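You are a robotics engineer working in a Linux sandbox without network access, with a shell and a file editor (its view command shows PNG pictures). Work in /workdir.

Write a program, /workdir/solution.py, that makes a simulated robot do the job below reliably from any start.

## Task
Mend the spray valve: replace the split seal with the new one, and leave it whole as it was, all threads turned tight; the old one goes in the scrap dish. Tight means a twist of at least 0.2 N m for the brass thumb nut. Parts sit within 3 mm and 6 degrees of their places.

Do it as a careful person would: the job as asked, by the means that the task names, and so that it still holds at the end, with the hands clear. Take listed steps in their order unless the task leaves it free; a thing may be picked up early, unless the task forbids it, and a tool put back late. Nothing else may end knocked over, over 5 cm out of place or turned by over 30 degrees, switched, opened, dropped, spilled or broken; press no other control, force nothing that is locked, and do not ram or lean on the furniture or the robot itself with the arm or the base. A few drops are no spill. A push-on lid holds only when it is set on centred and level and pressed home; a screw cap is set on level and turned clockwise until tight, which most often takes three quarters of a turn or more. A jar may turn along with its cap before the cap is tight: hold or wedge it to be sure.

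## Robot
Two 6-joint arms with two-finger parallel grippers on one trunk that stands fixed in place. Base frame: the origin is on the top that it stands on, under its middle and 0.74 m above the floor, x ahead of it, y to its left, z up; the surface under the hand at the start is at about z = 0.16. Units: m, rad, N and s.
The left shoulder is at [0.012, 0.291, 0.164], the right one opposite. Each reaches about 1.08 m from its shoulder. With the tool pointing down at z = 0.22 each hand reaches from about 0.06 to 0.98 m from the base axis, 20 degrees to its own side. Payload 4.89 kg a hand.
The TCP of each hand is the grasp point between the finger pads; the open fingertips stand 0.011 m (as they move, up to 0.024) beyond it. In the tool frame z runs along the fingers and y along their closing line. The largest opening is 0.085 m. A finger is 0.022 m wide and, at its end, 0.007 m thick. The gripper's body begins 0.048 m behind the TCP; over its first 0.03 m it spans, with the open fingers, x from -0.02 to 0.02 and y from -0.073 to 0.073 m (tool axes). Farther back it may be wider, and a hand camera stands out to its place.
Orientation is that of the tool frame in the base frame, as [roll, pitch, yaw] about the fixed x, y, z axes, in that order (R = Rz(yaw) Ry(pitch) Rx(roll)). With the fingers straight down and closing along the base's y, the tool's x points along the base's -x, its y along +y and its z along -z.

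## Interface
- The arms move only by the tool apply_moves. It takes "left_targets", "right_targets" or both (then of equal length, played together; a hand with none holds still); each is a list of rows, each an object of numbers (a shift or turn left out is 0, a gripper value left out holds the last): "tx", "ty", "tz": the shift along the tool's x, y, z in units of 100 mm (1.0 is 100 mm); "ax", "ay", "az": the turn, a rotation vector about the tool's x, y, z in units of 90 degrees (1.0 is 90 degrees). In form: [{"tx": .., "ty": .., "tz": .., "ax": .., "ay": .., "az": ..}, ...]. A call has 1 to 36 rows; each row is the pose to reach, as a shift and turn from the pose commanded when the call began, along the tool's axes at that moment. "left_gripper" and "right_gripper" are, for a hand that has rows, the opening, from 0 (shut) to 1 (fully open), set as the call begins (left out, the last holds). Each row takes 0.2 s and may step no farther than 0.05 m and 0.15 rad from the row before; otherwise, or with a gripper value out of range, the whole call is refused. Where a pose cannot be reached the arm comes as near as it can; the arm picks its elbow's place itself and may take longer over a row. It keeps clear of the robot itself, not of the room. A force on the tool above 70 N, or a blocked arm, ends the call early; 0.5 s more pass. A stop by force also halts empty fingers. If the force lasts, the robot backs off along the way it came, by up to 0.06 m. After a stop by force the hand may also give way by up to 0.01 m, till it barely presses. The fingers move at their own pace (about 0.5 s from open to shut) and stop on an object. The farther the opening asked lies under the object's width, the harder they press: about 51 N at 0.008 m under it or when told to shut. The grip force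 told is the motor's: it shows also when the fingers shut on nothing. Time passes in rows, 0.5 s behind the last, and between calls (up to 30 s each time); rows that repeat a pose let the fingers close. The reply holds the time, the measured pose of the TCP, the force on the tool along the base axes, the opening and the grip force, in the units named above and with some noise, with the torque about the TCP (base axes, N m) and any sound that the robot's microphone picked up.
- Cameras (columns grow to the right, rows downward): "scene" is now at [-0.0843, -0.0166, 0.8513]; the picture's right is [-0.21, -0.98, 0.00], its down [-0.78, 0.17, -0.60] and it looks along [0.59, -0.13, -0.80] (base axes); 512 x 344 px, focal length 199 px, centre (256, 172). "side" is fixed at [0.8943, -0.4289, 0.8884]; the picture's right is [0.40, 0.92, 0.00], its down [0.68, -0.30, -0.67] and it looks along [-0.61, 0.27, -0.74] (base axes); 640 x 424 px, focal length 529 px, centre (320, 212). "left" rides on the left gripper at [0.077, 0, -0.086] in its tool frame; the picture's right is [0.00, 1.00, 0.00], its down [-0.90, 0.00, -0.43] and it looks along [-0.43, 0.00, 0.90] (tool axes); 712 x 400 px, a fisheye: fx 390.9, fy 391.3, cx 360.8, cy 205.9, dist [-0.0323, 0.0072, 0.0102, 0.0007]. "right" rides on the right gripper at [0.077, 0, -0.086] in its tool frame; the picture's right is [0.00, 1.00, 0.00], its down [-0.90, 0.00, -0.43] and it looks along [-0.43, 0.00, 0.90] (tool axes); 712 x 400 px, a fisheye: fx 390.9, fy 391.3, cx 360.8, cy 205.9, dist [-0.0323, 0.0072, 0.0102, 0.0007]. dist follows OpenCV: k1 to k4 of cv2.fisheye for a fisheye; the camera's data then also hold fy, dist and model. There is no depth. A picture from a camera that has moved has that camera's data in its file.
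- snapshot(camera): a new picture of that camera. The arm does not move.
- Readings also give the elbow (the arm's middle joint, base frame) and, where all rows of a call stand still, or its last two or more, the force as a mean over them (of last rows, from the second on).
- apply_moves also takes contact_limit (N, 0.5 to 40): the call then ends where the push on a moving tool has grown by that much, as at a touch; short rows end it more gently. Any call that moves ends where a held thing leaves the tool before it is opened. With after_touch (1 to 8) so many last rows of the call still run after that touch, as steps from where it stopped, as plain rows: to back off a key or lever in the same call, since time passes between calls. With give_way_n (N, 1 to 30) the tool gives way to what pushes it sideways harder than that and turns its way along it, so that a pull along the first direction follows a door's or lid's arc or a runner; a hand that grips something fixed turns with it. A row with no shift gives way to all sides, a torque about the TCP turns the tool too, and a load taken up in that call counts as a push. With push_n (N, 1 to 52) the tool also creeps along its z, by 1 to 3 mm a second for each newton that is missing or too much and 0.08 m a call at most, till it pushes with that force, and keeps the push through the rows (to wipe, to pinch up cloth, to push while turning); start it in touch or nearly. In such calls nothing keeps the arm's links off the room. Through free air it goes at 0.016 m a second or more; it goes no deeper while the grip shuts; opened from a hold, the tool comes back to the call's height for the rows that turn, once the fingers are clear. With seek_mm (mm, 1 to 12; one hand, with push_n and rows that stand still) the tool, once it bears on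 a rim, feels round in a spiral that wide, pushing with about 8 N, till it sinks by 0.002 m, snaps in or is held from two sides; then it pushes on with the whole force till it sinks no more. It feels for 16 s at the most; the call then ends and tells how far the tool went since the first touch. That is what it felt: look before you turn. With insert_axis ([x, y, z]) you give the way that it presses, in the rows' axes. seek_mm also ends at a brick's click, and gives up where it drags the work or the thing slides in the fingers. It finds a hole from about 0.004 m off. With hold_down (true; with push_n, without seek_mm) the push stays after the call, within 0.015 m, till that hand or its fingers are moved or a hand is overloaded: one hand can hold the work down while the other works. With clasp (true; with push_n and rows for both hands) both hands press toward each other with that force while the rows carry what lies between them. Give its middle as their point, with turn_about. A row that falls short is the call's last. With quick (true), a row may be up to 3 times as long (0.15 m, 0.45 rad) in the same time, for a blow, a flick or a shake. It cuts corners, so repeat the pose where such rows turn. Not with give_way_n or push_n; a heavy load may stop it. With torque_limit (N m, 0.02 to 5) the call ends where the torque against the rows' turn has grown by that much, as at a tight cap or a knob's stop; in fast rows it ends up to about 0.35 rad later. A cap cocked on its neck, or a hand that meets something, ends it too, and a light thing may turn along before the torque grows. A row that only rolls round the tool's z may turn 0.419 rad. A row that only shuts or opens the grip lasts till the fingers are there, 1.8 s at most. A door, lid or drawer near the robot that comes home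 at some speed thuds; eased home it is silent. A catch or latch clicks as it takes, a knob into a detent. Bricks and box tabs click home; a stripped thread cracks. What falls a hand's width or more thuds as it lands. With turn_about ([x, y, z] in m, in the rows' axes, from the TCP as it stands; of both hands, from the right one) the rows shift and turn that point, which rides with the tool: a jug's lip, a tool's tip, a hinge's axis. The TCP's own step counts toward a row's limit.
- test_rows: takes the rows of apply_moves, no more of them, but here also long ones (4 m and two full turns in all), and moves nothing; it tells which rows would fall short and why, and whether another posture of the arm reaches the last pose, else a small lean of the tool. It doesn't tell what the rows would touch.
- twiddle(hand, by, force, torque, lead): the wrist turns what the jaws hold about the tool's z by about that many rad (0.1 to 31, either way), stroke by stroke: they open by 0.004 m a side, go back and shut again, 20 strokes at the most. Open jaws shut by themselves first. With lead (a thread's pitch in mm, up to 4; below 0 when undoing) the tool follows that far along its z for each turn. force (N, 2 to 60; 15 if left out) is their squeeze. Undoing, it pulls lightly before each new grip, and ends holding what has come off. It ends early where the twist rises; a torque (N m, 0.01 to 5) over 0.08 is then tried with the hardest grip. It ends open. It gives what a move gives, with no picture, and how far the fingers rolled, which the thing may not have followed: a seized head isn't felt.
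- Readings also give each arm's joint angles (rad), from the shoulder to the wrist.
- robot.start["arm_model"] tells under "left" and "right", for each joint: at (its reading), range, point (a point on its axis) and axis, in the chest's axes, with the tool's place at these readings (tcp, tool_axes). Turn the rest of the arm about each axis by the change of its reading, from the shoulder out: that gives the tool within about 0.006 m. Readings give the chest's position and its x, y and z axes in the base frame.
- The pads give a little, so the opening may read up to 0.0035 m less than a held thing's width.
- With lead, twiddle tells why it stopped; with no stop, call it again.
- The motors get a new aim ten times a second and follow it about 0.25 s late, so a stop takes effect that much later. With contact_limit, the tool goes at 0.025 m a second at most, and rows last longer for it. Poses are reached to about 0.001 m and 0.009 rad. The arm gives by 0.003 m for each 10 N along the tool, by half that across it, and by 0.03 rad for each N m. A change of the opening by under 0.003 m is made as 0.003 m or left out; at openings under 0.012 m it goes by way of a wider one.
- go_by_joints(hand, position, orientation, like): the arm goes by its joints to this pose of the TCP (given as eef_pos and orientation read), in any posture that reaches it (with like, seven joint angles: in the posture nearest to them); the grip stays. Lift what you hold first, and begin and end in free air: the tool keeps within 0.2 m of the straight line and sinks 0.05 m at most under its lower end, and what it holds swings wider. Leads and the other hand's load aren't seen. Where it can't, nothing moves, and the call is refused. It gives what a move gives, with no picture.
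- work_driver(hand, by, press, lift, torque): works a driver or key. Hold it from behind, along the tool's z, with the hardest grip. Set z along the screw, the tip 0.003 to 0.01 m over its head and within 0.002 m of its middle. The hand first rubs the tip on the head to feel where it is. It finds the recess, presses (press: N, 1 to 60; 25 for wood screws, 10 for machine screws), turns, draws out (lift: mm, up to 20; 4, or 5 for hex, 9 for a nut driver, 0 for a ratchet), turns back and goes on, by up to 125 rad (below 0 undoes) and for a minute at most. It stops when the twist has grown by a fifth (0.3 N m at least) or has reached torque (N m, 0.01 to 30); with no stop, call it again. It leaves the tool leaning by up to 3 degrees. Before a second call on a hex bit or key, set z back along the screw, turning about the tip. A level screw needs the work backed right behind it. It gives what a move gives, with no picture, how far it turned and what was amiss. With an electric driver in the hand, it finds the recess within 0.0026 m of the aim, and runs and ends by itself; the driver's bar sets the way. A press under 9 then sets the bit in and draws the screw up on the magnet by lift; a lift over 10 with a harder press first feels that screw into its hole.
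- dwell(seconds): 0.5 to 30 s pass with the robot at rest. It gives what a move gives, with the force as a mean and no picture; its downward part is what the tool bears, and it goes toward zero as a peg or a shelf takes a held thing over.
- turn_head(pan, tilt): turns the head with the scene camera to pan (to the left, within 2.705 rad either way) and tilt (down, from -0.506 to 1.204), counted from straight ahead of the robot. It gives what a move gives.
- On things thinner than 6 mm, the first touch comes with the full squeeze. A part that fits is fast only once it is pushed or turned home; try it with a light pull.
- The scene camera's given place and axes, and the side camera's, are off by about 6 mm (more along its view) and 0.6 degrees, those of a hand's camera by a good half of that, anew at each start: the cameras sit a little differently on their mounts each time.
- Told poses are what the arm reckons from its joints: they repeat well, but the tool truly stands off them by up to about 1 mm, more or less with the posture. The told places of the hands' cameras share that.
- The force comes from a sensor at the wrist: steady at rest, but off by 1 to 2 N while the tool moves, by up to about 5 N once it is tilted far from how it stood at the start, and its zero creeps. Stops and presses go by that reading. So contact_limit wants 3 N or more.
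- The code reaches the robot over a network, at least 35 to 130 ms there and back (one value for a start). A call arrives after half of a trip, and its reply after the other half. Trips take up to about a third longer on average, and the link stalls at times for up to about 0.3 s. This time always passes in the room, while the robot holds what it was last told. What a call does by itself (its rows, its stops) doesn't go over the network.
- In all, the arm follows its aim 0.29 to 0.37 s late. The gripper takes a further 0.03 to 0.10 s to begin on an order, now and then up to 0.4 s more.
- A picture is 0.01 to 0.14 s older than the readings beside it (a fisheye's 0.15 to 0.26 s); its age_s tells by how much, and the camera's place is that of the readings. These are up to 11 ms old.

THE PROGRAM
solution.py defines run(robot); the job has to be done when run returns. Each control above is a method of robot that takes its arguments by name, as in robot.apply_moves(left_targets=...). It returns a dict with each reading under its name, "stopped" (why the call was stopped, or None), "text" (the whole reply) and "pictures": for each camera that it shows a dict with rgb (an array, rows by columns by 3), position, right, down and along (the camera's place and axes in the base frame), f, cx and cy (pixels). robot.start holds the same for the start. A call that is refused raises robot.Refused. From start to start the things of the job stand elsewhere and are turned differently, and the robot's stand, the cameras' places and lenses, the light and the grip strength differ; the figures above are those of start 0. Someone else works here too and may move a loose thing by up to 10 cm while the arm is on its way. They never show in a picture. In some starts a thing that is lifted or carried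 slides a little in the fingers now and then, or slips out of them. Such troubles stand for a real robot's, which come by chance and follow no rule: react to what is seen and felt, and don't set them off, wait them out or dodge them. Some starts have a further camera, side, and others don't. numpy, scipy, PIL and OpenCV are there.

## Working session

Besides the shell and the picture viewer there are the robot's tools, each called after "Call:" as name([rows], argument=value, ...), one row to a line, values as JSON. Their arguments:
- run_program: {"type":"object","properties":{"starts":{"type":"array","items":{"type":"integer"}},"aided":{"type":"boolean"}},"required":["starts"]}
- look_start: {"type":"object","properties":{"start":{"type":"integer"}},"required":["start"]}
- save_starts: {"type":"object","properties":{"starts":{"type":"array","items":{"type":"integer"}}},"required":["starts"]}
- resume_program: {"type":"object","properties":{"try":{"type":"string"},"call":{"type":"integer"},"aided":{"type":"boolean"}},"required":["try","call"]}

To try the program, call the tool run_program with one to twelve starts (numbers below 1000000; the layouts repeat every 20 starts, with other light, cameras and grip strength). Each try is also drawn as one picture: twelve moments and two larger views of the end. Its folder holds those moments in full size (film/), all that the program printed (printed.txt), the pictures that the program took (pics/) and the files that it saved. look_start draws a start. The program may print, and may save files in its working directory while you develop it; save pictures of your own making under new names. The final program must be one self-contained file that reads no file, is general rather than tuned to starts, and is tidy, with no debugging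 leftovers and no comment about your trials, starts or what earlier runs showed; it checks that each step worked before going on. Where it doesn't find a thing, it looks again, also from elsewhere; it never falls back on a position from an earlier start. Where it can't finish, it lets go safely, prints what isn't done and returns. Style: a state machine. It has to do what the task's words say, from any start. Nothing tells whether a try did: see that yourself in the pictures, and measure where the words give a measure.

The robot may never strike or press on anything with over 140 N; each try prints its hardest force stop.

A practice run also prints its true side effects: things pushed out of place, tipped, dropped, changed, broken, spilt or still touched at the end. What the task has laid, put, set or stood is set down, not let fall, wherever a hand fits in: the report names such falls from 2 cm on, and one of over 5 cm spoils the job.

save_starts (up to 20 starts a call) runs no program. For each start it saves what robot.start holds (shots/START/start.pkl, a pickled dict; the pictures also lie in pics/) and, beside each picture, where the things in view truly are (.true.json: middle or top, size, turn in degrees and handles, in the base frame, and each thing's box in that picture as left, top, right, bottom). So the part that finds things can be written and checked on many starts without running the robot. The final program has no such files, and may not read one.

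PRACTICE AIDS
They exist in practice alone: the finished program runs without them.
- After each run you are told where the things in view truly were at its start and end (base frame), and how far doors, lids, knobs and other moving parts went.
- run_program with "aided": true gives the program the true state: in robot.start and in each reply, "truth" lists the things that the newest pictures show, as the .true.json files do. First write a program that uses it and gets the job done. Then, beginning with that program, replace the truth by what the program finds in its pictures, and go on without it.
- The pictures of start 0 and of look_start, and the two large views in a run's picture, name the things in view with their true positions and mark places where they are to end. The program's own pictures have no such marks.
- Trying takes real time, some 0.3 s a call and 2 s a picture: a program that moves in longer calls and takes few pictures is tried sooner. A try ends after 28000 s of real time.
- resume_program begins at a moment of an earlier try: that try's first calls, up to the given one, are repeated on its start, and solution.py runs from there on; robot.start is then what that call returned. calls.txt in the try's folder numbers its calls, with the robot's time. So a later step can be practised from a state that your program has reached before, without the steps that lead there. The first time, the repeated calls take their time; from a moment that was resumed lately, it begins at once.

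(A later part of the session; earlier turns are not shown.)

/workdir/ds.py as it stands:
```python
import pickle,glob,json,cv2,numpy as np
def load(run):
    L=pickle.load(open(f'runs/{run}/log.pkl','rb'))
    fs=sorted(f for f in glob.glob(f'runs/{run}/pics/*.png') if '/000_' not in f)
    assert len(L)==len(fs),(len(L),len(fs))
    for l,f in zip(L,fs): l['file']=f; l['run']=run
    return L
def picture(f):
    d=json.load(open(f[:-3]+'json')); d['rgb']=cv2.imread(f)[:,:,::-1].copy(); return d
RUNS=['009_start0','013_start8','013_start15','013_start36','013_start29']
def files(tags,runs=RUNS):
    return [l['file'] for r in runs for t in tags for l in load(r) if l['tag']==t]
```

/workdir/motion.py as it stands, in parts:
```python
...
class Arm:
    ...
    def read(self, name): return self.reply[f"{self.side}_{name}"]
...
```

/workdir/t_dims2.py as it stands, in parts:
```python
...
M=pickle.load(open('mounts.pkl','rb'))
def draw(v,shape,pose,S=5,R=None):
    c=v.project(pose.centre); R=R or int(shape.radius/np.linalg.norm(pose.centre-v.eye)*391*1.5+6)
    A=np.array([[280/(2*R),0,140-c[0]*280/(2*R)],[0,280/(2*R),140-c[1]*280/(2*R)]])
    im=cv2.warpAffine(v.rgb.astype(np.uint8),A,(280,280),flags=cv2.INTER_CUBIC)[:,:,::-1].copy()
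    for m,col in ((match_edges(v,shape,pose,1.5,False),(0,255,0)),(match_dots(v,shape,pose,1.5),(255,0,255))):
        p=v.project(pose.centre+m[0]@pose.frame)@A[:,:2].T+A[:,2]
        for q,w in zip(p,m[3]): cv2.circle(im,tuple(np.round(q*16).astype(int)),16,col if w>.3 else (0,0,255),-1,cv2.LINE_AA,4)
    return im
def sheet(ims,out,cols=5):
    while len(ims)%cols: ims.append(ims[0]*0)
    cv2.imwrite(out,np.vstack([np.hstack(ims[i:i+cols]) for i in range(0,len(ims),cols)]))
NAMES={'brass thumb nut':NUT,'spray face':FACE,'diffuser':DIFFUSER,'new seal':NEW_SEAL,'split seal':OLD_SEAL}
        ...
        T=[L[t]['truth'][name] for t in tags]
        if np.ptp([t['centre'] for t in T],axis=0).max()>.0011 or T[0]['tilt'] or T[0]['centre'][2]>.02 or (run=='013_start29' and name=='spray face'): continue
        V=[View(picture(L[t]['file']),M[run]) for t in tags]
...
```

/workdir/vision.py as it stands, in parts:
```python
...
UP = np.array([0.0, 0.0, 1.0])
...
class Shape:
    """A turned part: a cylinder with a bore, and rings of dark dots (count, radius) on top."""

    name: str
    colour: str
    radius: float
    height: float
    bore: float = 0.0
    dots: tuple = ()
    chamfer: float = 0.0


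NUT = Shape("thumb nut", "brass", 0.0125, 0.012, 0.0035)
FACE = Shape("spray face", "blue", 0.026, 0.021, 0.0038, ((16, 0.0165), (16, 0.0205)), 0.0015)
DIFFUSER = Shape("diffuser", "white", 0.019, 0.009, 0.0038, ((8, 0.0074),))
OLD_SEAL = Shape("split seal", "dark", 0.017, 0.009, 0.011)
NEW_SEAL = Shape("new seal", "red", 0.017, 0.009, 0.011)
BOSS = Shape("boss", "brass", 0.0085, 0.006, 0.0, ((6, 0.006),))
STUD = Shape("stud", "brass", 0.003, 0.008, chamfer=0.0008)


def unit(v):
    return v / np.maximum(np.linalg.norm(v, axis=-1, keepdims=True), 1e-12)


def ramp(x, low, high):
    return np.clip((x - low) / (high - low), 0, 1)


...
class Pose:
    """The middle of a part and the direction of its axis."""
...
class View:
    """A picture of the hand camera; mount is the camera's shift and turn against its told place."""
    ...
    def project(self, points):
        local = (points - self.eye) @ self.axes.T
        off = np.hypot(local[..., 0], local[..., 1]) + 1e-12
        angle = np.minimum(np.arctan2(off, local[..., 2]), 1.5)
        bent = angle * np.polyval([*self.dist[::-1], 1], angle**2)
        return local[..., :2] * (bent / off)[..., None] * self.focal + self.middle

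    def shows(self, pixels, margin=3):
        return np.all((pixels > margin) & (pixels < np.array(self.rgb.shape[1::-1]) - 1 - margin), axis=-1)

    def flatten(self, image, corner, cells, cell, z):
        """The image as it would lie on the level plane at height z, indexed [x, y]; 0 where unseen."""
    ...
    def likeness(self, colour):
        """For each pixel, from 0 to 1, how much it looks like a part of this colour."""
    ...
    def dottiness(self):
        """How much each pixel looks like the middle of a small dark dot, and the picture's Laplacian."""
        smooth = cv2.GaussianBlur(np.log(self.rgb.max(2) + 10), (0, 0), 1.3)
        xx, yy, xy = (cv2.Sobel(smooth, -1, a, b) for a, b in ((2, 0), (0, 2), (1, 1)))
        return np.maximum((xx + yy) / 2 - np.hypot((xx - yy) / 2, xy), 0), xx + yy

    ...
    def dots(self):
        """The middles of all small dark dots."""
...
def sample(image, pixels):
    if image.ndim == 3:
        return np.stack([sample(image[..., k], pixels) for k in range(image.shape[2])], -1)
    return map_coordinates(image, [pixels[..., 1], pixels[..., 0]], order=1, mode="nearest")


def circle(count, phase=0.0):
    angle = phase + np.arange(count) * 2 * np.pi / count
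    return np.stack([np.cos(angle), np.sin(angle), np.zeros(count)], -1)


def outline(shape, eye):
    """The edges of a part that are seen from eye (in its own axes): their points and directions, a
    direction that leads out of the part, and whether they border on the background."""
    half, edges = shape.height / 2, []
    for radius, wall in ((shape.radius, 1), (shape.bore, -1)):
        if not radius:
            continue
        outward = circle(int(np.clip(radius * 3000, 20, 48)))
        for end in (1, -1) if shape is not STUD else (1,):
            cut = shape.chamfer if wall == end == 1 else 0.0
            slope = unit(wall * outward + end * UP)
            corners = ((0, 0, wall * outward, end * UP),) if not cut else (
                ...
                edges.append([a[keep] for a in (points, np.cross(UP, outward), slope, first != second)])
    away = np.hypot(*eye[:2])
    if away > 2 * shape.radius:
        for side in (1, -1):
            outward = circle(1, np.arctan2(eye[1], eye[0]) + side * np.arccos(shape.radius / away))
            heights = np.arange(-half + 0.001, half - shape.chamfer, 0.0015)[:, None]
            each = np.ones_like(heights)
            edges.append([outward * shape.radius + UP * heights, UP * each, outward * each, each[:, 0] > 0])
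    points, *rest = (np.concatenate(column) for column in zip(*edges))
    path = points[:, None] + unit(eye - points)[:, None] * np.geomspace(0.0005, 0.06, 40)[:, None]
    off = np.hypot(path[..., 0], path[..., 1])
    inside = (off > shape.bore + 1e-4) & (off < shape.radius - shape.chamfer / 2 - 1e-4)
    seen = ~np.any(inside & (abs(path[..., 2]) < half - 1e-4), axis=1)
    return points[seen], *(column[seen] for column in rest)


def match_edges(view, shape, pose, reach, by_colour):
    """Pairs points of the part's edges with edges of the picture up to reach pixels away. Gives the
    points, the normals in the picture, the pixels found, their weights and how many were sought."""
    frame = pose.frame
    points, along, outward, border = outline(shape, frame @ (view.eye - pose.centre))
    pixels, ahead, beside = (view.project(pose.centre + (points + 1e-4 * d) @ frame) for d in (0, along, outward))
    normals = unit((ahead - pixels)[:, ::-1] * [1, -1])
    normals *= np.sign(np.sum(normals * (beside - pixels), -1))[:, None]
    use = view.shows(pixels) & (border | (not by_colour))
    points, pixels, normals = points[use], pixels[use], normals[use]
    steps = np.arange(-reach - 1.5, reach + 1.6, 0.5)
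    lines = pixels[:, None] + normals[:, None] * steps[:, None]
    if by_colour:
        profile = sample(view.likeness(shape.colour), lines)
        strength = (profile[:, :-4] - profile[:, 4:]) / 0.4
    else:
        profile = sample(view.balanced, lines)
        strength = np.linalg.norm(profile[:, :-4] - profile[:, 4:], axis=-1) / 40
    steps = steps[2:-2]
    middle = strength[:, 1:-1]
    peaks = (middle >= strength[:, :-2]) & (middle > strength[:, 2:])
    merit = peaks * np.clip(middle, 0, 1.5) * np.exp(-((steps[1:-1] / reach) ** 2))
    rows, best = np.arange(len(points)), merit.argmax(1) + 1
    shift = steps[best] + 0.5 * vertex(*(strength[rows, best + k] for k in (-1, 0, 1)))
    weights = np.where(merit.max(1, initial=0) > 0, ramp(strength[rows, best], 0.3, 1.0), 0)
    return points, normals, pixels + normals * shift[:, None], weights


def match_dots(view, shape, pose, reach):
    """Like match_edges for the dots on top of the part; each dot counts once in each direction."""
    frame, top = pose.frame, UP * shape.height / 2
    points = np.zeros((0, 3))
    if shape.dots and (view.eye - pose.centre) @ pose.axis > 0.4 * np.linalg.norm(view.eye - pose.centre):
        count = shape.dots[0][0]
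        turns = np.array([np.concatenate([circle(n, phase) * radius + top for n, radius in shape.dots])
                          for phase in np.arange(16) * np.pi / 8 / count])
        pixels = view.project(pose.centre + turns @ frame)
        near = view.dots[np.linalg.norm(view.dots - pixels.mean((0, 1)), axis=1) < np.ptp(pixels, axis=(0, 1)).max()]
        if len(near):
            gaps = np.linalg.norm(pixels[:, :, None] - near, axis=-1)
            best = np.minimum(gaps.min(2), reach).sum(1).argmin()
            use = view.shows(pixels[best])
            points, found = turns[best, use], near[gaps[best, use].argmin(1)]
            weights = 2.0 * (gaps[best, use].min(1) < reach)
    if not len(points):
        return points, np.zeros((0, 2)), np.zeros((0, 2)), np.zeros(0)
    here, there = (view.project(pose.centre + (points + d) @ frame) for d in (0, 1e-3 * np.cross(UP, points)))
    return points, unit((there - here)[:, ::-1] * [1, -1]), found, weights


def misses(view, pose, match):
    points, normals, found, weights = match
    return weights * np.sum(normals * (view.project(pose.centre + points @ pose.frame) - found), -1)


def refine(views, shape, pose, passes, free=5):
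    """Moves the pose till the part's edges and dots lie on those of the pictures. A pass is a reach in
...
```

View /workdir/v/a.png

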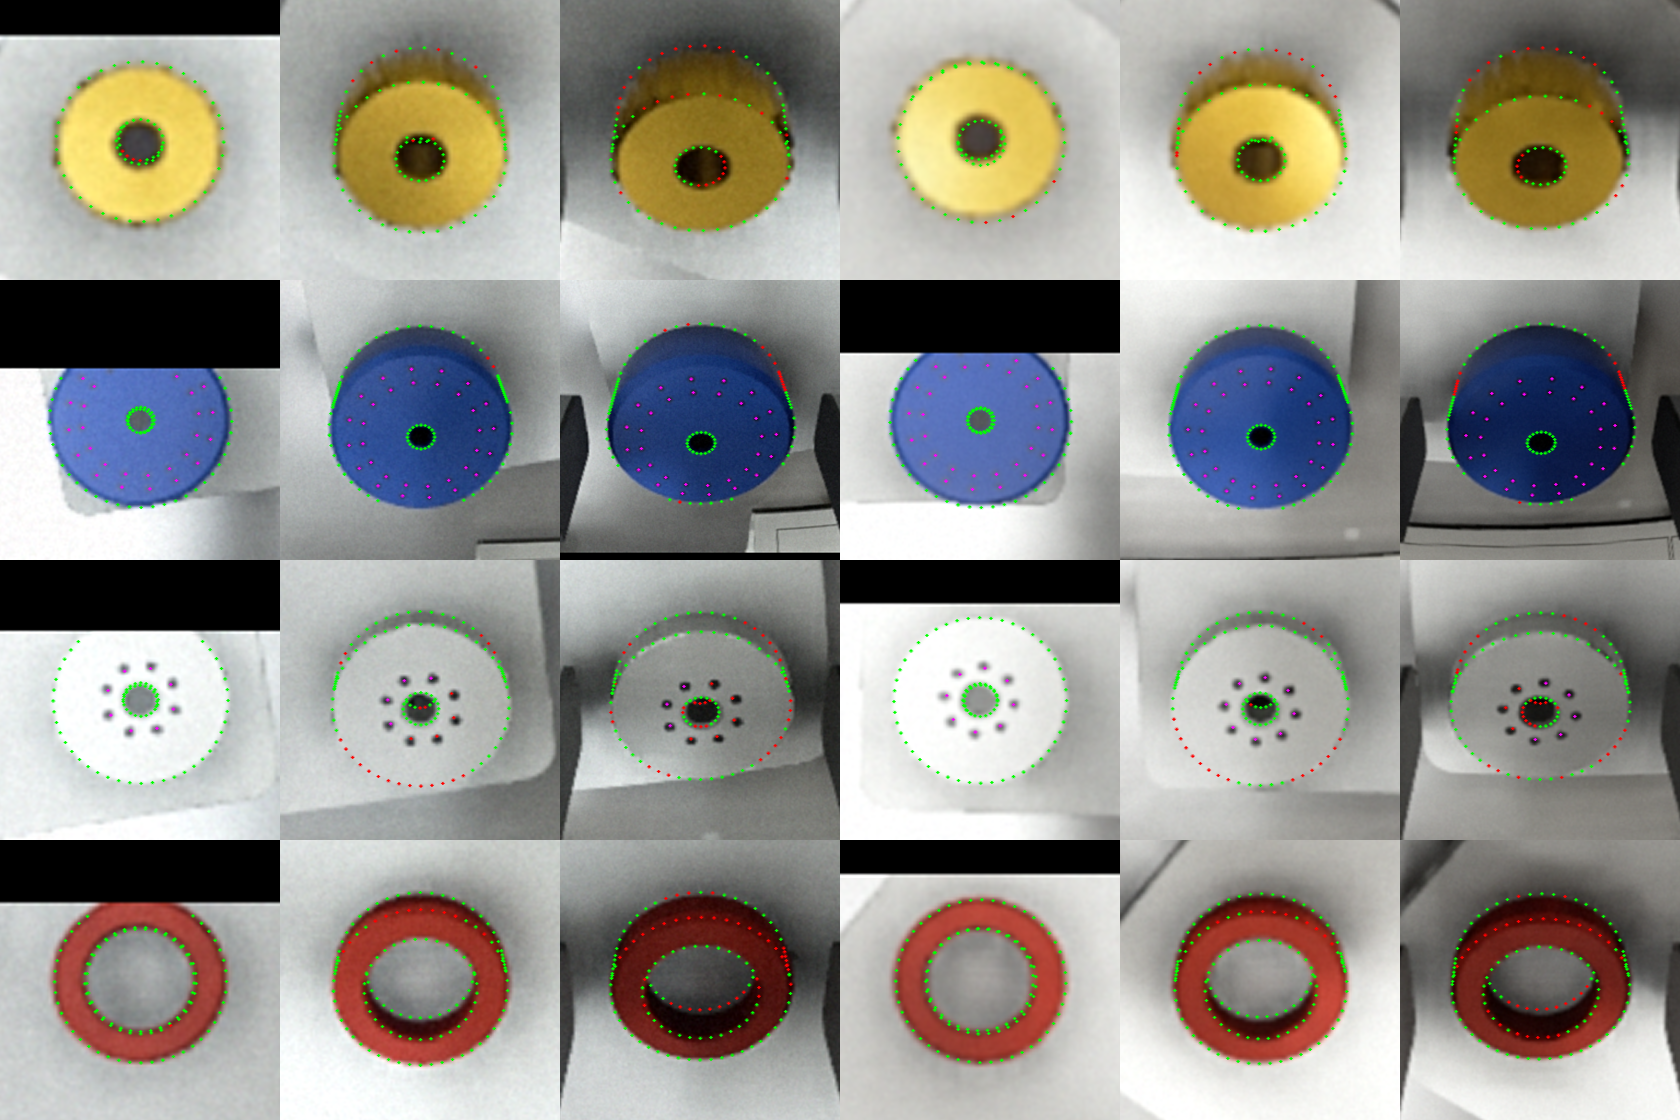

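```bash
cd /workdir; python3 - <<'E'
import re
s=open('vision.py').read()
a=s.index('    half, edges = shape.height / 2, []'); b=s.index('    points, *rest = (np.concatenate')
s=s[:a]+'''    half, edges = shape.height / 2 - shape.bevel, []
    for radius, wall in ((shape.radius, 1), (shape.bore, -1))[: 2 if shape.bore else 1]:
        outward = circle(int(np.clip(radius * 3000, 24, 48)))
        for end in (1, -1)[: shape.ends]:
            points = outward * radius + UP * end * half
            side, cap = (np.sum(face * (eye - points), -1) > 0 for face in (wall * outward, end * UP))
            edges.append([a[side | cap] for a in (points, np.cross(UP, outward), wall * outward + end * UP, side != cap)])
    away = np.hypot(*eye[:2])
    for side in (1, -1) if away > 2 * shape.radius else ():
        heights = np.arange(0.001 - half, half, 0.0015)[:, None]
        outward = circle(1, np.arctan2(eye[1], eye[0]) + side * np.arccos(shape.radius / away)) + 0 * heights
        edges.append([outward * shape.radius + UP * heights, UP + 0 * outward, outward, np.ones(len(heights), bool)])
'''+s[b:]
s=s.replace('shape.radius - shape.chamfer / 2 - 1e-4','shape.radius - 1e-4').replace('    chamfer: float = 0.0','    bevel: float = 0.0\n    ends: int = 2')
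s=s.replace('0.0038, ((16, 0.0165), (16, 0.0205)), 0.0015)','0.0, ((16, 0.0165), (16, 0.0205)), 0.0015)').replace('((8, 0.0074),))','((8, 0.0077),), 0.0005)').replace('chamfer=0.0008','bevel=0.0004, ends=1').replace('((6, 0.006),))','((6, 0.006),), ends=1)')
open('vision.py','w').write(s)
E
cat > t_dims3.py <<'E'
from t_dims2 import *
for name,shape in list(NAMES.items())[:4]:
    sets=[]
    for run in RUNS:
        L={l['tag']:l for l in load(run)}
        tags=[t+name for t in ('high_','hover_','around_')]
        if any(name not in L[t]['truth'] for t in tags): continue
        T=[L[t]['truth'][name] for t in tags]
        if np.ptp([t['centre'] for t in T],axis=0).max()>.0011 or T[0]['tilt'] or T[0]['centre'][2]>.02 or (run=='013_start29' and name=='spray face'): continue
        V=[View(picture(L[t]['file']),M[run]) for t in tags]
        sets.append([V,Pose(np.array(T[0]['centre']),UP)])
    def score(sh):
        tot=0
        for s in sets:
            p=refine(s[0],sh,s[1],[(2,False),(1.5,False)],3); s[1]=p
            for v in s[0]:
                for m in (match_edges(v,sh,p,1.5,False),match_dots(v,sh,p,1.5)):
                    if len(m[0]): tot+=np.sum(m[3]*np.exp(-(misses(v,p,m)/np.maximum(m[3],1e-9)/.6)**2))/(len(m[0])**.5 if len(m[0])>33 else 4)
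        return tot
    for it in range(3):
        for key in ('radius','bevel','bore','dots'):
            if key=='bore' and not shape.bore or key=='dots' and shape.name!='diffuser': continue
            c=[dataclasses.replace(shape,**{key:(round(getattr(shape,key)+d,5) if key!='dots' else ((8,round(shape.dots[0][1]+d/2,5)),))}) for d in (0,-.0002,.0002,-.0004,.0004)]
            sc=[score(x) for x in c]; shape=c[int(np.argmax(sc))]
        print(shape,round(max(sc),1))
    for V,p in sets:
        q=refine(V,shape,p,[(2,False),(1.5,False)]); s=[refine([v],shape,p,[(2,False),(1.5,False),(1.5,False)]) for v in V[1:]]
        print('   ',np.round(p.centre*1e3,2),'tilt',round(np.degrees(q.tilt),1),'single',[(np.round((x.centre-p.centre)*1e3,1).tolist(),round(np.degrees(x.tilt),1).item()) for x in s])
E
time python3 t_dims3.py
```

```text
Shape(name='thumb nut', colour='brass', radius=0.0121, height=0.012, bore=0.0039, dots=(), bevel=0.0002, ends=2) 48.8
Shape(name='thumb nut', colour='brass', radius=0.0117, height=0.012, bore=0.0039, dots=(), bevel=-0.0002, ends=2) 58.7
Shape(name='thumb nut', colour='brass', radius=0.0117, height=0.012, bore=0.0039, dots=(), bevel=-0.0006, ends=2) 58.9
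    [ 261.35 -322.93   12.46] tilt 1.5 single [([-0.2, 0.3, 0.2], 2.4), ([-0.3, 0.8, 1.1], 0.2)]
    [ 201.09 -254.23   13.18] tilt 0.9 single [([-0.2, 0.2, 1.0], 0.9), ([-0.5, 0.5, 0.8], 0.2)]
    [ 266.46 -141.17   13.71] tilt 0.1 single [([0.2, 0.1, 0.0], 1.9), ([-0.1, 0.1, 0.1], 0.3)]
    [ 287.4  -164.5    13.85] tilt 0.9 single [([0.1, 0.0, -0.5], 1.1), ([0.1, 0.3, -0.0], 0.2)]
Shape(name='spray face', colour='blue', radius=0.0258, height=0.021, bore=0.0, dots=((16, 0.0165), (16, 0.0205)), bevel=0.0019, ends=2) 206.2
Shape(name='spray face', colour='blue', radius=0.0258, height=0.021, bore=0.0, dots=((16, 0.0165), (16, 0.0205)), bevel=0.0021, ends=2) 206.2
Shape(name='spray face', colour='blue', radius=0.026, height=0.021, bore=0.0, dots=((16, 0.0165), (16, 0.0205)), bevel=0.0023, ends=2) 211.9
    [ 364.47 -306.54   18.02] tilt 0.2 single [([-0.2, -0.1, 0.2], 0.5), ([0.1, 0.1, -0.1], 0.1)]
    [ 304.36 -256.71   18.12] tilt 0.1 single [([0.2, 0.0, -0.3], 0.0), ([-0.1, 0.0, 0.1], 0.0)]
    [ 255.55 -225.23   18.29] tilt 0.1 single [([0.2, 0.0, -0.4], 0.1), ([-0.0, 0.0, 0.0], 0.1)]
    [ 306.32 -247.02   18.47] tilt 0.9 single [([-0.0, -0.0, -0.1], 0.4), ([-0.0, 0.5, -0.1], 0.3)]
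Shape(name='diffuser', colour='white', radius=0.0192, height=0.009, bore=0.004, dots=((8, 0.0078),), bevel=0.0003, ends=2) 86.5
Shape(name='diffuser', colour='white', radius=0.0192, height=0.009, bore=0.004, dots=((8, 0.0078),), bevel=-0.0001, ends=2) 88.0
Shape(name='diffuser', colour='white', radius=0.0192, height=0.009, bore=0.004, dots=((8, 0.0078),), bevel=-0.0003, ends=2) 88.3
    [ 351.28 -224.41   12.33] tilt 1.5 single [([0.1, -0.0, 0.2], 1.0), ([0.1, 0.3, -0.3], 0.9)]
    [ 302.38 -342.09   12.54] tilt 0.1 single [([0.2, 0.1, -0.3], 0.1), ([0.2, 0.2, -0.2], 3.1)]
    [ 407.36 -224.56   12.33] tilt 0.8 single [([-0.5, 0.0, 1.4], 2.1), ([-0.3, 0.2, 0.4], 2.1)]
    [ 328.88 -314.24   12.95] tilt 0.4 single [([0.2, 0.0, -0.1], 1.5), ([-0.1, 0.2, 0.1], 2.0)]
Shape(name='new seal', colour='red', radius=0.0174, height=0.009, bore=0.0106, dots=(), bevel=0.0004, ends=2) 65.1
Shape(name='new seal', colour='red', radius=0.0174, height=0.009, bore=0.0108, dots=(), bevel=0.0008, ends=2) 71.6
Shape(name='new seal', colour='red', radius=0.0172, height=0.009, bore=0.0106, dots=(), bevel=0.001, ends=2) 75.6
    [ 270.19 -271.24   12.07] tilt 0.4 single [([-0.4, -0.0, 1.0], 1.2), ([-0.3, 0.1, 0.7], 0.7)]
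    [ 198.72 -323.6    12.43] tilt 0.6 single [([-0.2, 0.2, 0.7], 0.7), ([-0.1, 0.2, 0.6], 0.1)]
    [ 361.58 -155.27   12.55] tilt 0.2 single [([-0.2, -0.0, 0.6], 0.6), ([-0.1, 0.1, 0.5], 0.8)]
    [ 235.4  -362.91   12.51] tilt 0.9 single [([-0.2, 0.3, 0.5], 1.1), ([-0.3, 0.4, 1.1], 0.4)]
real	0m39.748s
user	0m38.477s
sys	0m0.245s
```

```bash
cd /workdir; python3 - <<'E'
s=open('vision.py').read()
a=s.index('NUT = Shape'); b=s.index('def unit')
s=s[:a]+'''NUT = Shape("thumb nut", "brass", 0.0117, 0.012, bore=0.0039)
FACE = Shape("spray face", "blue", 0.026, 0.021, dots=((16, 0.0165), (16, 0.0205)), bevel=0.0022)
DIFFUSER = Shape("diffuser", "white", 0.0192, 0.009, bore=0.004, dots=((8, 0.0078),))
OLD_SEAL = Shape("split seal", "dark", 0.0173, 0.009, bore=0.0106, bevel=0.001)
NEW_SEAL = Shape("new seal", "red", 0.0173, 0.009, bore=0.0106, bevel=0.001)
BOSS = Shape("boss", "brass", 0.0085, 0.002, dots=((6, 0.006),), ends=1)
STUD = Shape("stud", "brass", 0.003, 0.008, bevel=0.0004, ends=1)


'''+s[b:]
open('vision.py','w').write(s)
E
cat > t_dims4.py <<'E'
from t_dims2 import *
ims=[]
for run in RUNS[:4]:
    L={l['tag']:l for l in load(run)}
    c=np.array(L['on_face']['truth']['spray face']['centre'])
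    for shape,z,tags in ((STUD,.115,('valve_face','on_face')),(STUD,.115,('valve_diffuser','on_diffuser')),(STUD,.115,('valve_split','on_split')),(BOSS,.097,('valve_split','on_split'))):
        V=[View(picture(L[t]['file']),M[run]) for t in tags]
        p=refine(V,shape,Pose(np.r_[c[:2],z],UP),[(4,False),(3,False),(2,False),(1.5,False)],3)
        s=[refine([v],shape,Pose(np.r_[c[:2],z],UP),[(4,False),(3,False),(2,False),(1.5,False)],2) for v in V]
        e=[np.round(np.median(misses(v,p,m)[m[3]>.5]/m[3][m[3]>.5]),2).item() for v in V for m in (match_edges(v,shape,p,1.5,False),match_dots(v,shape,p,1.5)) if (m[3]>.5).any()]
        print(run,shape.name,tags[0],np.round(p.centre*1e3,2),[np.round((x.centre-p.centre)[:2]*1e3,2) for x in s],e)
        if run in RUNS[1:4]: ims+=[draw(v,shape,p,R=30) for v in V]
sheet(ims,'v/a.png',6)
E
python3 t_dims4.py
```

```text
009_start0 stud valve_face [ 271.24 -114.59  113.62] [array([ 0.  , -0.27]), array([-1.35,  0.  ])] [-0.21, 0.11]
009_start0 stud valve_diffuser [ 270.22 -114.55  114.22] [array([-0.03, -0.51]), array([-0.66,  0.02])] [-0.03, 0.15]
009_start0 stud valve_split [ 271.21 -114.54  113.39] [array([ 0.03, -0.12]), array([-1.52,  0.09])] [-0.02, 0.07]
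009_start0 boss valve_split [ 271.12 -114.53   96.79] [array([ 0.05, -0.11]), array([-0.19,  0.06])] [-0.26, 0.7, -0.12, 0.01]
013_start8 stud valve_face [ 126.54 -129.45  113.79] [array([0.05, 0.18]), array([-1.07, -0.08])] [0.07, 0.32]
013_start8 stud valve_diffuser [ 126.26 -128.97  116.64] [array([0.23, 0.33]), array([ 1.33, -0.27])] [-0.11, -0.39]
013_start8 stud valve_split [ 127.05 -129.27  113.05] [array([-0.04,  0.04]), array([-1.78, -0.13])] [-0.07, -0.01]
013_start8 boss valve_split [ 126.93 -129.35   96.5 ] [array([0.06, 0.07]), array([-0.53, -0.06])] [-0.38, 0.5, -0.39, 0.65]
013_start15 stud valve_face [339.34 -17.19 114.32] [array([-0.09, -0.51]), array([-0.76,  0.05])] [-0.38, 0.07]
013_start15 stud valve_diffuser [338.39 -17.1  114.63] [array([ 0.45, -1.14]), array([-0.19,  0.11])] [-0.02, 0.38]
013_start15 stud valve_split [339.52 -17.39 114.15] [array([ 0.01, -0.09]), array([-0.88,  0.07])] [0.16, 0.0]
013_start15 boss valve_split [339.46 -17.34  97.02] [array([ 0.02, -0.18]), array([-0.03,  0.13])] [-0.13, 0.39, -0.29, 0.17]
013_start36 stud valve_face [240.72   6.59 113.37] [array([0.02, 0.48]), array([-1.53, -0.03])] [0.33, -0.1]
013_start36 stud valve_diffuser [239.43   6.64 114.98] [array([0.83, 1.12]), array([0.02, 0.03])] [-0.36, 0.14]
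013_start36 stud valve_split [240.76   6.71 113.7 ] [array([-0.02, -0.06]), array([-1.3 ,  0.05])] [0.0, 0.12]
013_start36 boss valve_split [240.65   6.66  96.89] [array([ 0.  , -0.08]), array([-0.11,  0.07])] [-0.15, 0.72, -0.12, -0.27]
```

View /workdir/v/a.png

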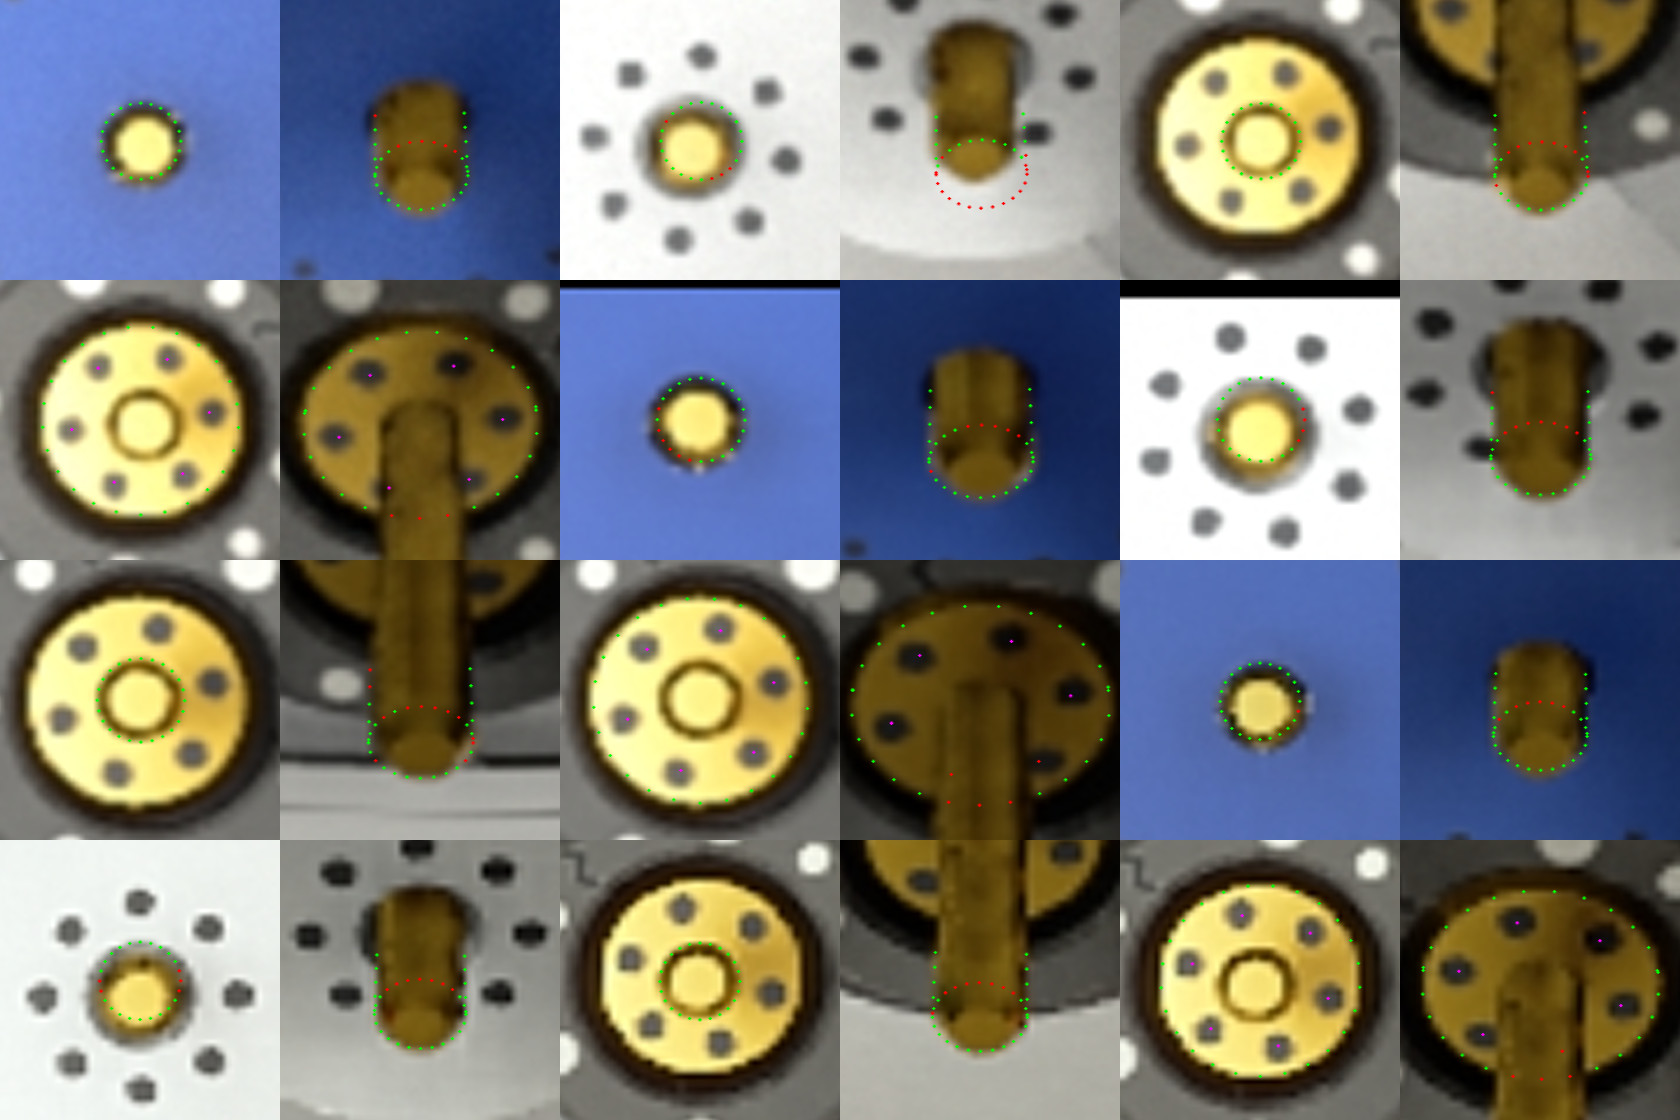

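```bash
cd /workdir; python3 - <<'E'
s=open('vision.py').read()
s=s.replace('    ends: int = 2','    whole: bool = True')
s=s.replace('BOSS = Shape("boss", "brass", 0.0085, 0.002, dots=((6, 0.006),), ends=1)','BOSS = Shape("boss", "brass", 0.0084, 0.002, dots=((6, 0.0061),), whole=False)')
s=s.replace('0.003, 0.008, bevel=0.0004, ends=1)','0.003, 0.006, whole=False)')
s=s.replace('(1, -1)[: shape.ends]','(1, -1)[: 2 if shape.whole else 1]')
s=s.replace('(border | (not by_colour))','(border | (shape.whole and not by_colour))')
a=s.index('def match_edges'); b=s.index('    steps = np.arange(-reach')
s=s[:a]+'''def trace(view, shape, pose, border_only):
    """The part's edges as they would show in the picture: points, their pixels and outward normals."""
    frame = pose.frame
    points, along, outward, border = outline(shape, frame @ (view.eye - pose.centre))
    pixels, ahead, beside = (view.project(pose.centre + (points + 1e-4 * d) @ frame) for d in (0, along, outward))
    normals = unit((ahead - pixels)[:, ::-1] * [1, -1])
    normals *= np.sign(np.sum(normals * (beside - pixels), -1))[:, None]
    use = view.shows(pixels) & (border | (not border_only))
    return points[use], pixels[use], normals[use]


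def match_edges(view, shape, pose, reach, by_colour):
    """Pairs points of the part's edges with edges of the picture up to reach pixels away. Gives the
    points, the normals in the picture, the pixels found and their weights."""
    points, pixels, normals = trace(view, shape, pose, by_colour or not shape.whole)
'''+s[b:]
s=s.replace('"""Like match_edges for the dots on top of the part; each dot counts once in each direction."""','"""Like match_edges, for the dots on top of the part."""')
s+='''

def dots_found(view, shape, pose):
    """The share of the part's dots that are where the pose puts them."""
    return np.count_nonzero(match_dots(view, shape, pose, 1.3)[3]) / sum(n for n, _ in shape.dots)


def agreement(views, shape, pose):
    """How well the pictures bear out that the part is there: about 0 for not at all, 1 for fully."""
    marks = []
    for view in views:
        _, pixels, normals = trace(view, shape, pose, True)
        inside, outside = (sample(view.likeness(shape.colour), pixels + d * normals) for d in (-2.5, 2.5))
        if len(pixels) < 10:
            marks.append(0.0)
        elif shape is DIFFUSER:
            marks.append(dots_found(view, shape, pose) * np.mean(inside))
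        elif shape.dots:
            marks.append(0.75 * np.mean(inside - outside) + 0.25 * dots_found(view, shape, pose))
        else:
            marks.append(np.mean(inside - outside))
    return float(np.mean(marks))


def ring_kernel(cell, low, high, size):
    """A kernel that averages over a ring, and the angle of each of its cells."""
    steps = np.arange(-int(size / cell), int(size / cell) + 1) * cell
    off = np.hypot(steps[:, None], steps)
    ring = ramp(off, low - cell / 2, low + cell / 2) - ramp(off, high - cell / 2, high + cell / 2)
    return (ring / ring.sum()).astype(np.float32), np.arctan2(steps, steps[:, None]).astype(np.float32)


def response(view, shape, corner, cells, cell, z, by_dots):
    """For each cell of a level grid, how much the picture looks as if the part's middle were there."""
    if by_dots:
        spread = max(0.6, 0.0006 * view.focal[0] / (view.eye[2] - z))
        marks = ramp(view.dottiness[0], 0.02, 0.12) * cv2.blur(view.likeness(shape.colour), (9, 9)) ** 2
        marks = cv2.GaussianBlur(marks, (0, 0), spread) * 4 * spread**2
        flat, total = view.flatten(marks, corner, cells, cell, z + shape.height / 2), 0
        for count, radius in shape.dots:
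            ring, angle = ring_kernel(cell, radius - 0.0008, radius + 0.0008, radius + 0.002)
            total += np.hypot(*(cv2.filter2D(flat, -1, ring * wave(count * angle)) for wave in (np.cos, np.sin)))
        return total
    size = shape.radius + 0.012
    kernel = ring_kernel(cell, shape.bore + 0.001, shape.radius - 0.001, size)[0]
    kernel -= ring_kernel(cell, shape.radius + 0.004, size - 0.002, size)[0]
    if shape.bore > shape.radius / 2:
        kernel -= 0.4 * ring_kernel(cell, -cell, shape.bore / 2, size)[0]
    return cv2.filter2D(view.flatten(view.likeness(shape.colour), corner, cells, cell, z), -1, kernel)


def sweep(views, shape, low, high, heights, cell, count=1, by_dots=None):
    """The likeliest places of the part within a box, best first, each with its strength. A place has
    to show in two of the pictures, if there are two."""
    by_dots = shape is DIFFUSER if by_dots is None else by_dots
    cell = min(cell, 0.001) if by_dots else cell
    pad = int((shape.radius + 0.012) / cell)
    corner = np.array(low) - pad * cell
    cells = np.ceil((np.array(high) - low) / cell).astype(int) + 2 * pad
    slack = np.ones((3, 3) if len(views) > 1 else (1, 1))
    layers = []
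    for z in heights:
        maps = np.sort([response(v, shape, corner, cells, cell, z, by_dots) for v in views], axis=0)[-2:]
        maps = np.maximum(maps, 0)
        layers.append(np.prod(maps, axis=0)[pad:-pad, pad:-pad] ** (1 / len(maps)))
    strength, level = np.max(layers, axis=0), np.argmax(layers, axis=0)
    places = []
    for _ in range(count):
        x, y = np.unravel_index(strength.argmax(), strength.shape)
        places.append((np.array([low[0] + x * cell, low[1] + y * cell, heights[level[x, y]]]), float(strength[x, y])))
        cv2.circle(strength, (int(y), int(x)), int(1.5 * shape.radius / cell), 0, -1)
    return places


COARSE = ((10, True), (6, True), (4, True))
FINE = ((3, False), (2, False), (1.5, False))


def fit(views, shape, guess, free=5):
    passes = ((5, False), (4, False)) if shape is DIFFUSER else COARSE
    pose = refine(views, shape, guess, passes + FINE, free)
    return pose, agreement(views, shape, pose)


def locate(views, shape, near, within):
    """The pose of a part that lies, leans or stands about near, and how well the pictures agree."""
    heights = np.arange(max(near[2] - within, shape.height / 2), near[2] + within, 0.002)
    (centre, _), = sweep(views, shape, near[:2] - within, near[:2] + within, heights, 0.001)
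    best = fit(views, shape, Pose(centre, UP))
    if best[1] < 0.8 or best[0].tilt > 0.1:
        axes = [*unit(circle(6) * 0.6 + UP), *circle(12)[:6], *([-UP] if shape is FACE else [])]
        best = max([best] + [fit(views, shape, Pose(centre, axis)) for axis in axes], key=lambda found: found[1])
    return best
'''
s=s.replace("    slack = np.ones((3, 3) if len(views) > 1 else (1, 1))\n","")
open('vision.py','w').write(s)
E
cat > t_find.py <<'E'
from t_dims2 import *
import time
ims=[]
SN={'nut':'brass thumb nut','face':'spray face','diffuser':'diffuser','split':'split seal'}
for run in RUNS:
    LL=load(run); L={l['tag']:l for l in LL}
    jobs=[(n,['high_'+n,'hover_'+n]) for n in list(NAMES)[:4]]+[(n,['left_'+k]) for k,n in SN.items()]
    for name,tags in jobs:
        T=L[tags[-1]]['truth'].get(name); shape=NAMES[name]
        if not T: continue
        V=[View(picture(L[t]['file']),M[run]) for t in tags]; c=np.array(T['centre']); t0=time.time()
        p,s=locate(V,shape,c+[.006,-.005,.004],.02)
        print(run[4:],name[:8],len(V),np.round((p.centre-c)*1e3,1),'tilt',round(np.degrees(p.tilt)),T['tilt'],'score',round(s,2),f'{time.time()-t0:.1f}s')
        if s<.75 or np.linalg.norm(p.centre-c)>.0025 or T['tilt']: ims.append(draw(V[-1],shape,p))
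sheet(ims,'v/a.png',6)
E
python3 t_find.py
```

```text
start0 brass th 2 [ 0.3 -0.1 -2.3] tilt 0 0 score 0.79 1.3s
start0 spray fa 2 [ 0.6  0.3 -0.2] tilt 0 0 score 0.92 0.2s
start0 diffuser 2 [ 0.2  0.5 -0.1] tilt 1 0 score 0.97 0.3s
start0 new seal 2 [ 0.1  0.6 -0.5] tilt 1 0 score 0.96 0.1s
start0 brass th 1 [-1.1  1.9  4.4] tilt 65 0 score 0.77 0.8s
start0 spray fa 1 [ 0.3  0.6 -0. ] tilt 0 0 score 0.87 0.1s
start0 diffuser 1 [ 0.2  0.7 -0.5] tilt 2 0 score 0.96 0.1s
start0 split se 1 [ 4.2 -0.1 -9.1] tilt 16 0 score 0.62 1.1s
start8 brass th 2 [ 0.3 -1.1  0.1] tilt 2 0 score 0.72 1.4s
start8 spray fa 2 [-0.6 -0.7 -0.1] tilt 0 0 score 0.92 0.2s
start8 diffuser 2 [ 0.3 -1.2 -0.1] tilt 1 0 score 0.97 0.3s
start8 new seal 2 [-0.2 -0.8 -0.8] tilt 1 0 score 0.97 0.2s
start8 brass th 1 [-0.8 -0.1  2.4] tilt 119 0 score 0.71 0.9s
start8 spray fa 1 [-0.4 -0.8 -0.3] tilt 0 0 score 0.86 0.1s
start8 diffuser 1 [ 0.4 -1.3 -1.1] tilt 3 0 score 0.95 0.1s
start8 split se 1 [-0.2 -1.1  0.4] tilt 0 0 score 0.49 0.9s
start15 brass th 2 [0.4 0.8 0.5] tilt 0 0 score 0.58 1.3s
start15 spray fa 2 [0.6 0.8 0.1] tilt 0 0 score 0.91 0.2s
start15 diffuser 2 [ 0.4  1.2 -0.6] tilt 0 0 score 0.97 0.3s
start15 new seal 2 [0.6 0.7 0. ] tilt 19 21 score 0.91 1.5s
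start15 brass th 1 [-1.1  0.2  5.6] tilt 118 0 score 0.73 0.9s
start15 spray fa 1 [ 0.4  1.3 -0. ] tilt 0 0 score 0.86 0.1s
start15 diffuser 1 [-0.2  0.9  0.7] tilt 2 0 score 0.94 0.1s
start15 split se 1 [  5.3   1.  -10.9] tilt 15 0 score 0.68 1.1s
start36 brass th 2 [-1.1 -0.5  3.1] tilt 66 0 score 0.48 1.4s
start36 spray fa 2 [ 0.3 -1.1  0.4] tilt 0 0 score 0.92 0.2s
start36 diffuser 2 [ 0.4 -1.6 -0.4] tilt 2 0 score 0.97 0.3s
start36 new seal 2 [-0.1 -0.3 -1. ] tilt 1 0 score 0.99 0.1s
start36 brass th 1 [-2.4 -0.2  6.4] tilt 117 0 score 0.74 0.9s
start36 spray fa 1 [ 0.9 -0.9  0.3] tilt 6 0 score 0.68 1.2s
start36 diffuser 1 [-0.4 -0.9  0.7] tilt 2 0 score 0.97 0.1s
start36 split se 1 [ 4.5 -0.9 -6.3] tilt 25 0 score 0.6 1.0s
start29 brass th 2 [-0.  -0.1  0.3] tilt 2 0 score 0.57 1.6s
start29 spray fa 2 [-0.3  0.2  0.5] tilt 0 0 score 0.92 0.2s
start29 diffuser 2 [-0.2 -0.3  0.4] tilt 0 0 score 0.97 0.3s
start29 new seal 2 [ 0.4 -0.2 -1. ] tilt 2 0 score 0.97 0.1s
start29 brass th 1 [-14. -25. -16.] tilt 0 0 score 0.0 0.2s
start29 spray fa 1 [-0.1  0.4  0.1] tilt 0 0 score 0.84 0.1s
start29 diffuser 1 [ 0.4 -0.4 -2.1] tilt 1 0 score 0.94 0.2s
start29 split se 1 [ 24.  11. -14.] tilt 0 0 score 0.0 0.2s
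```

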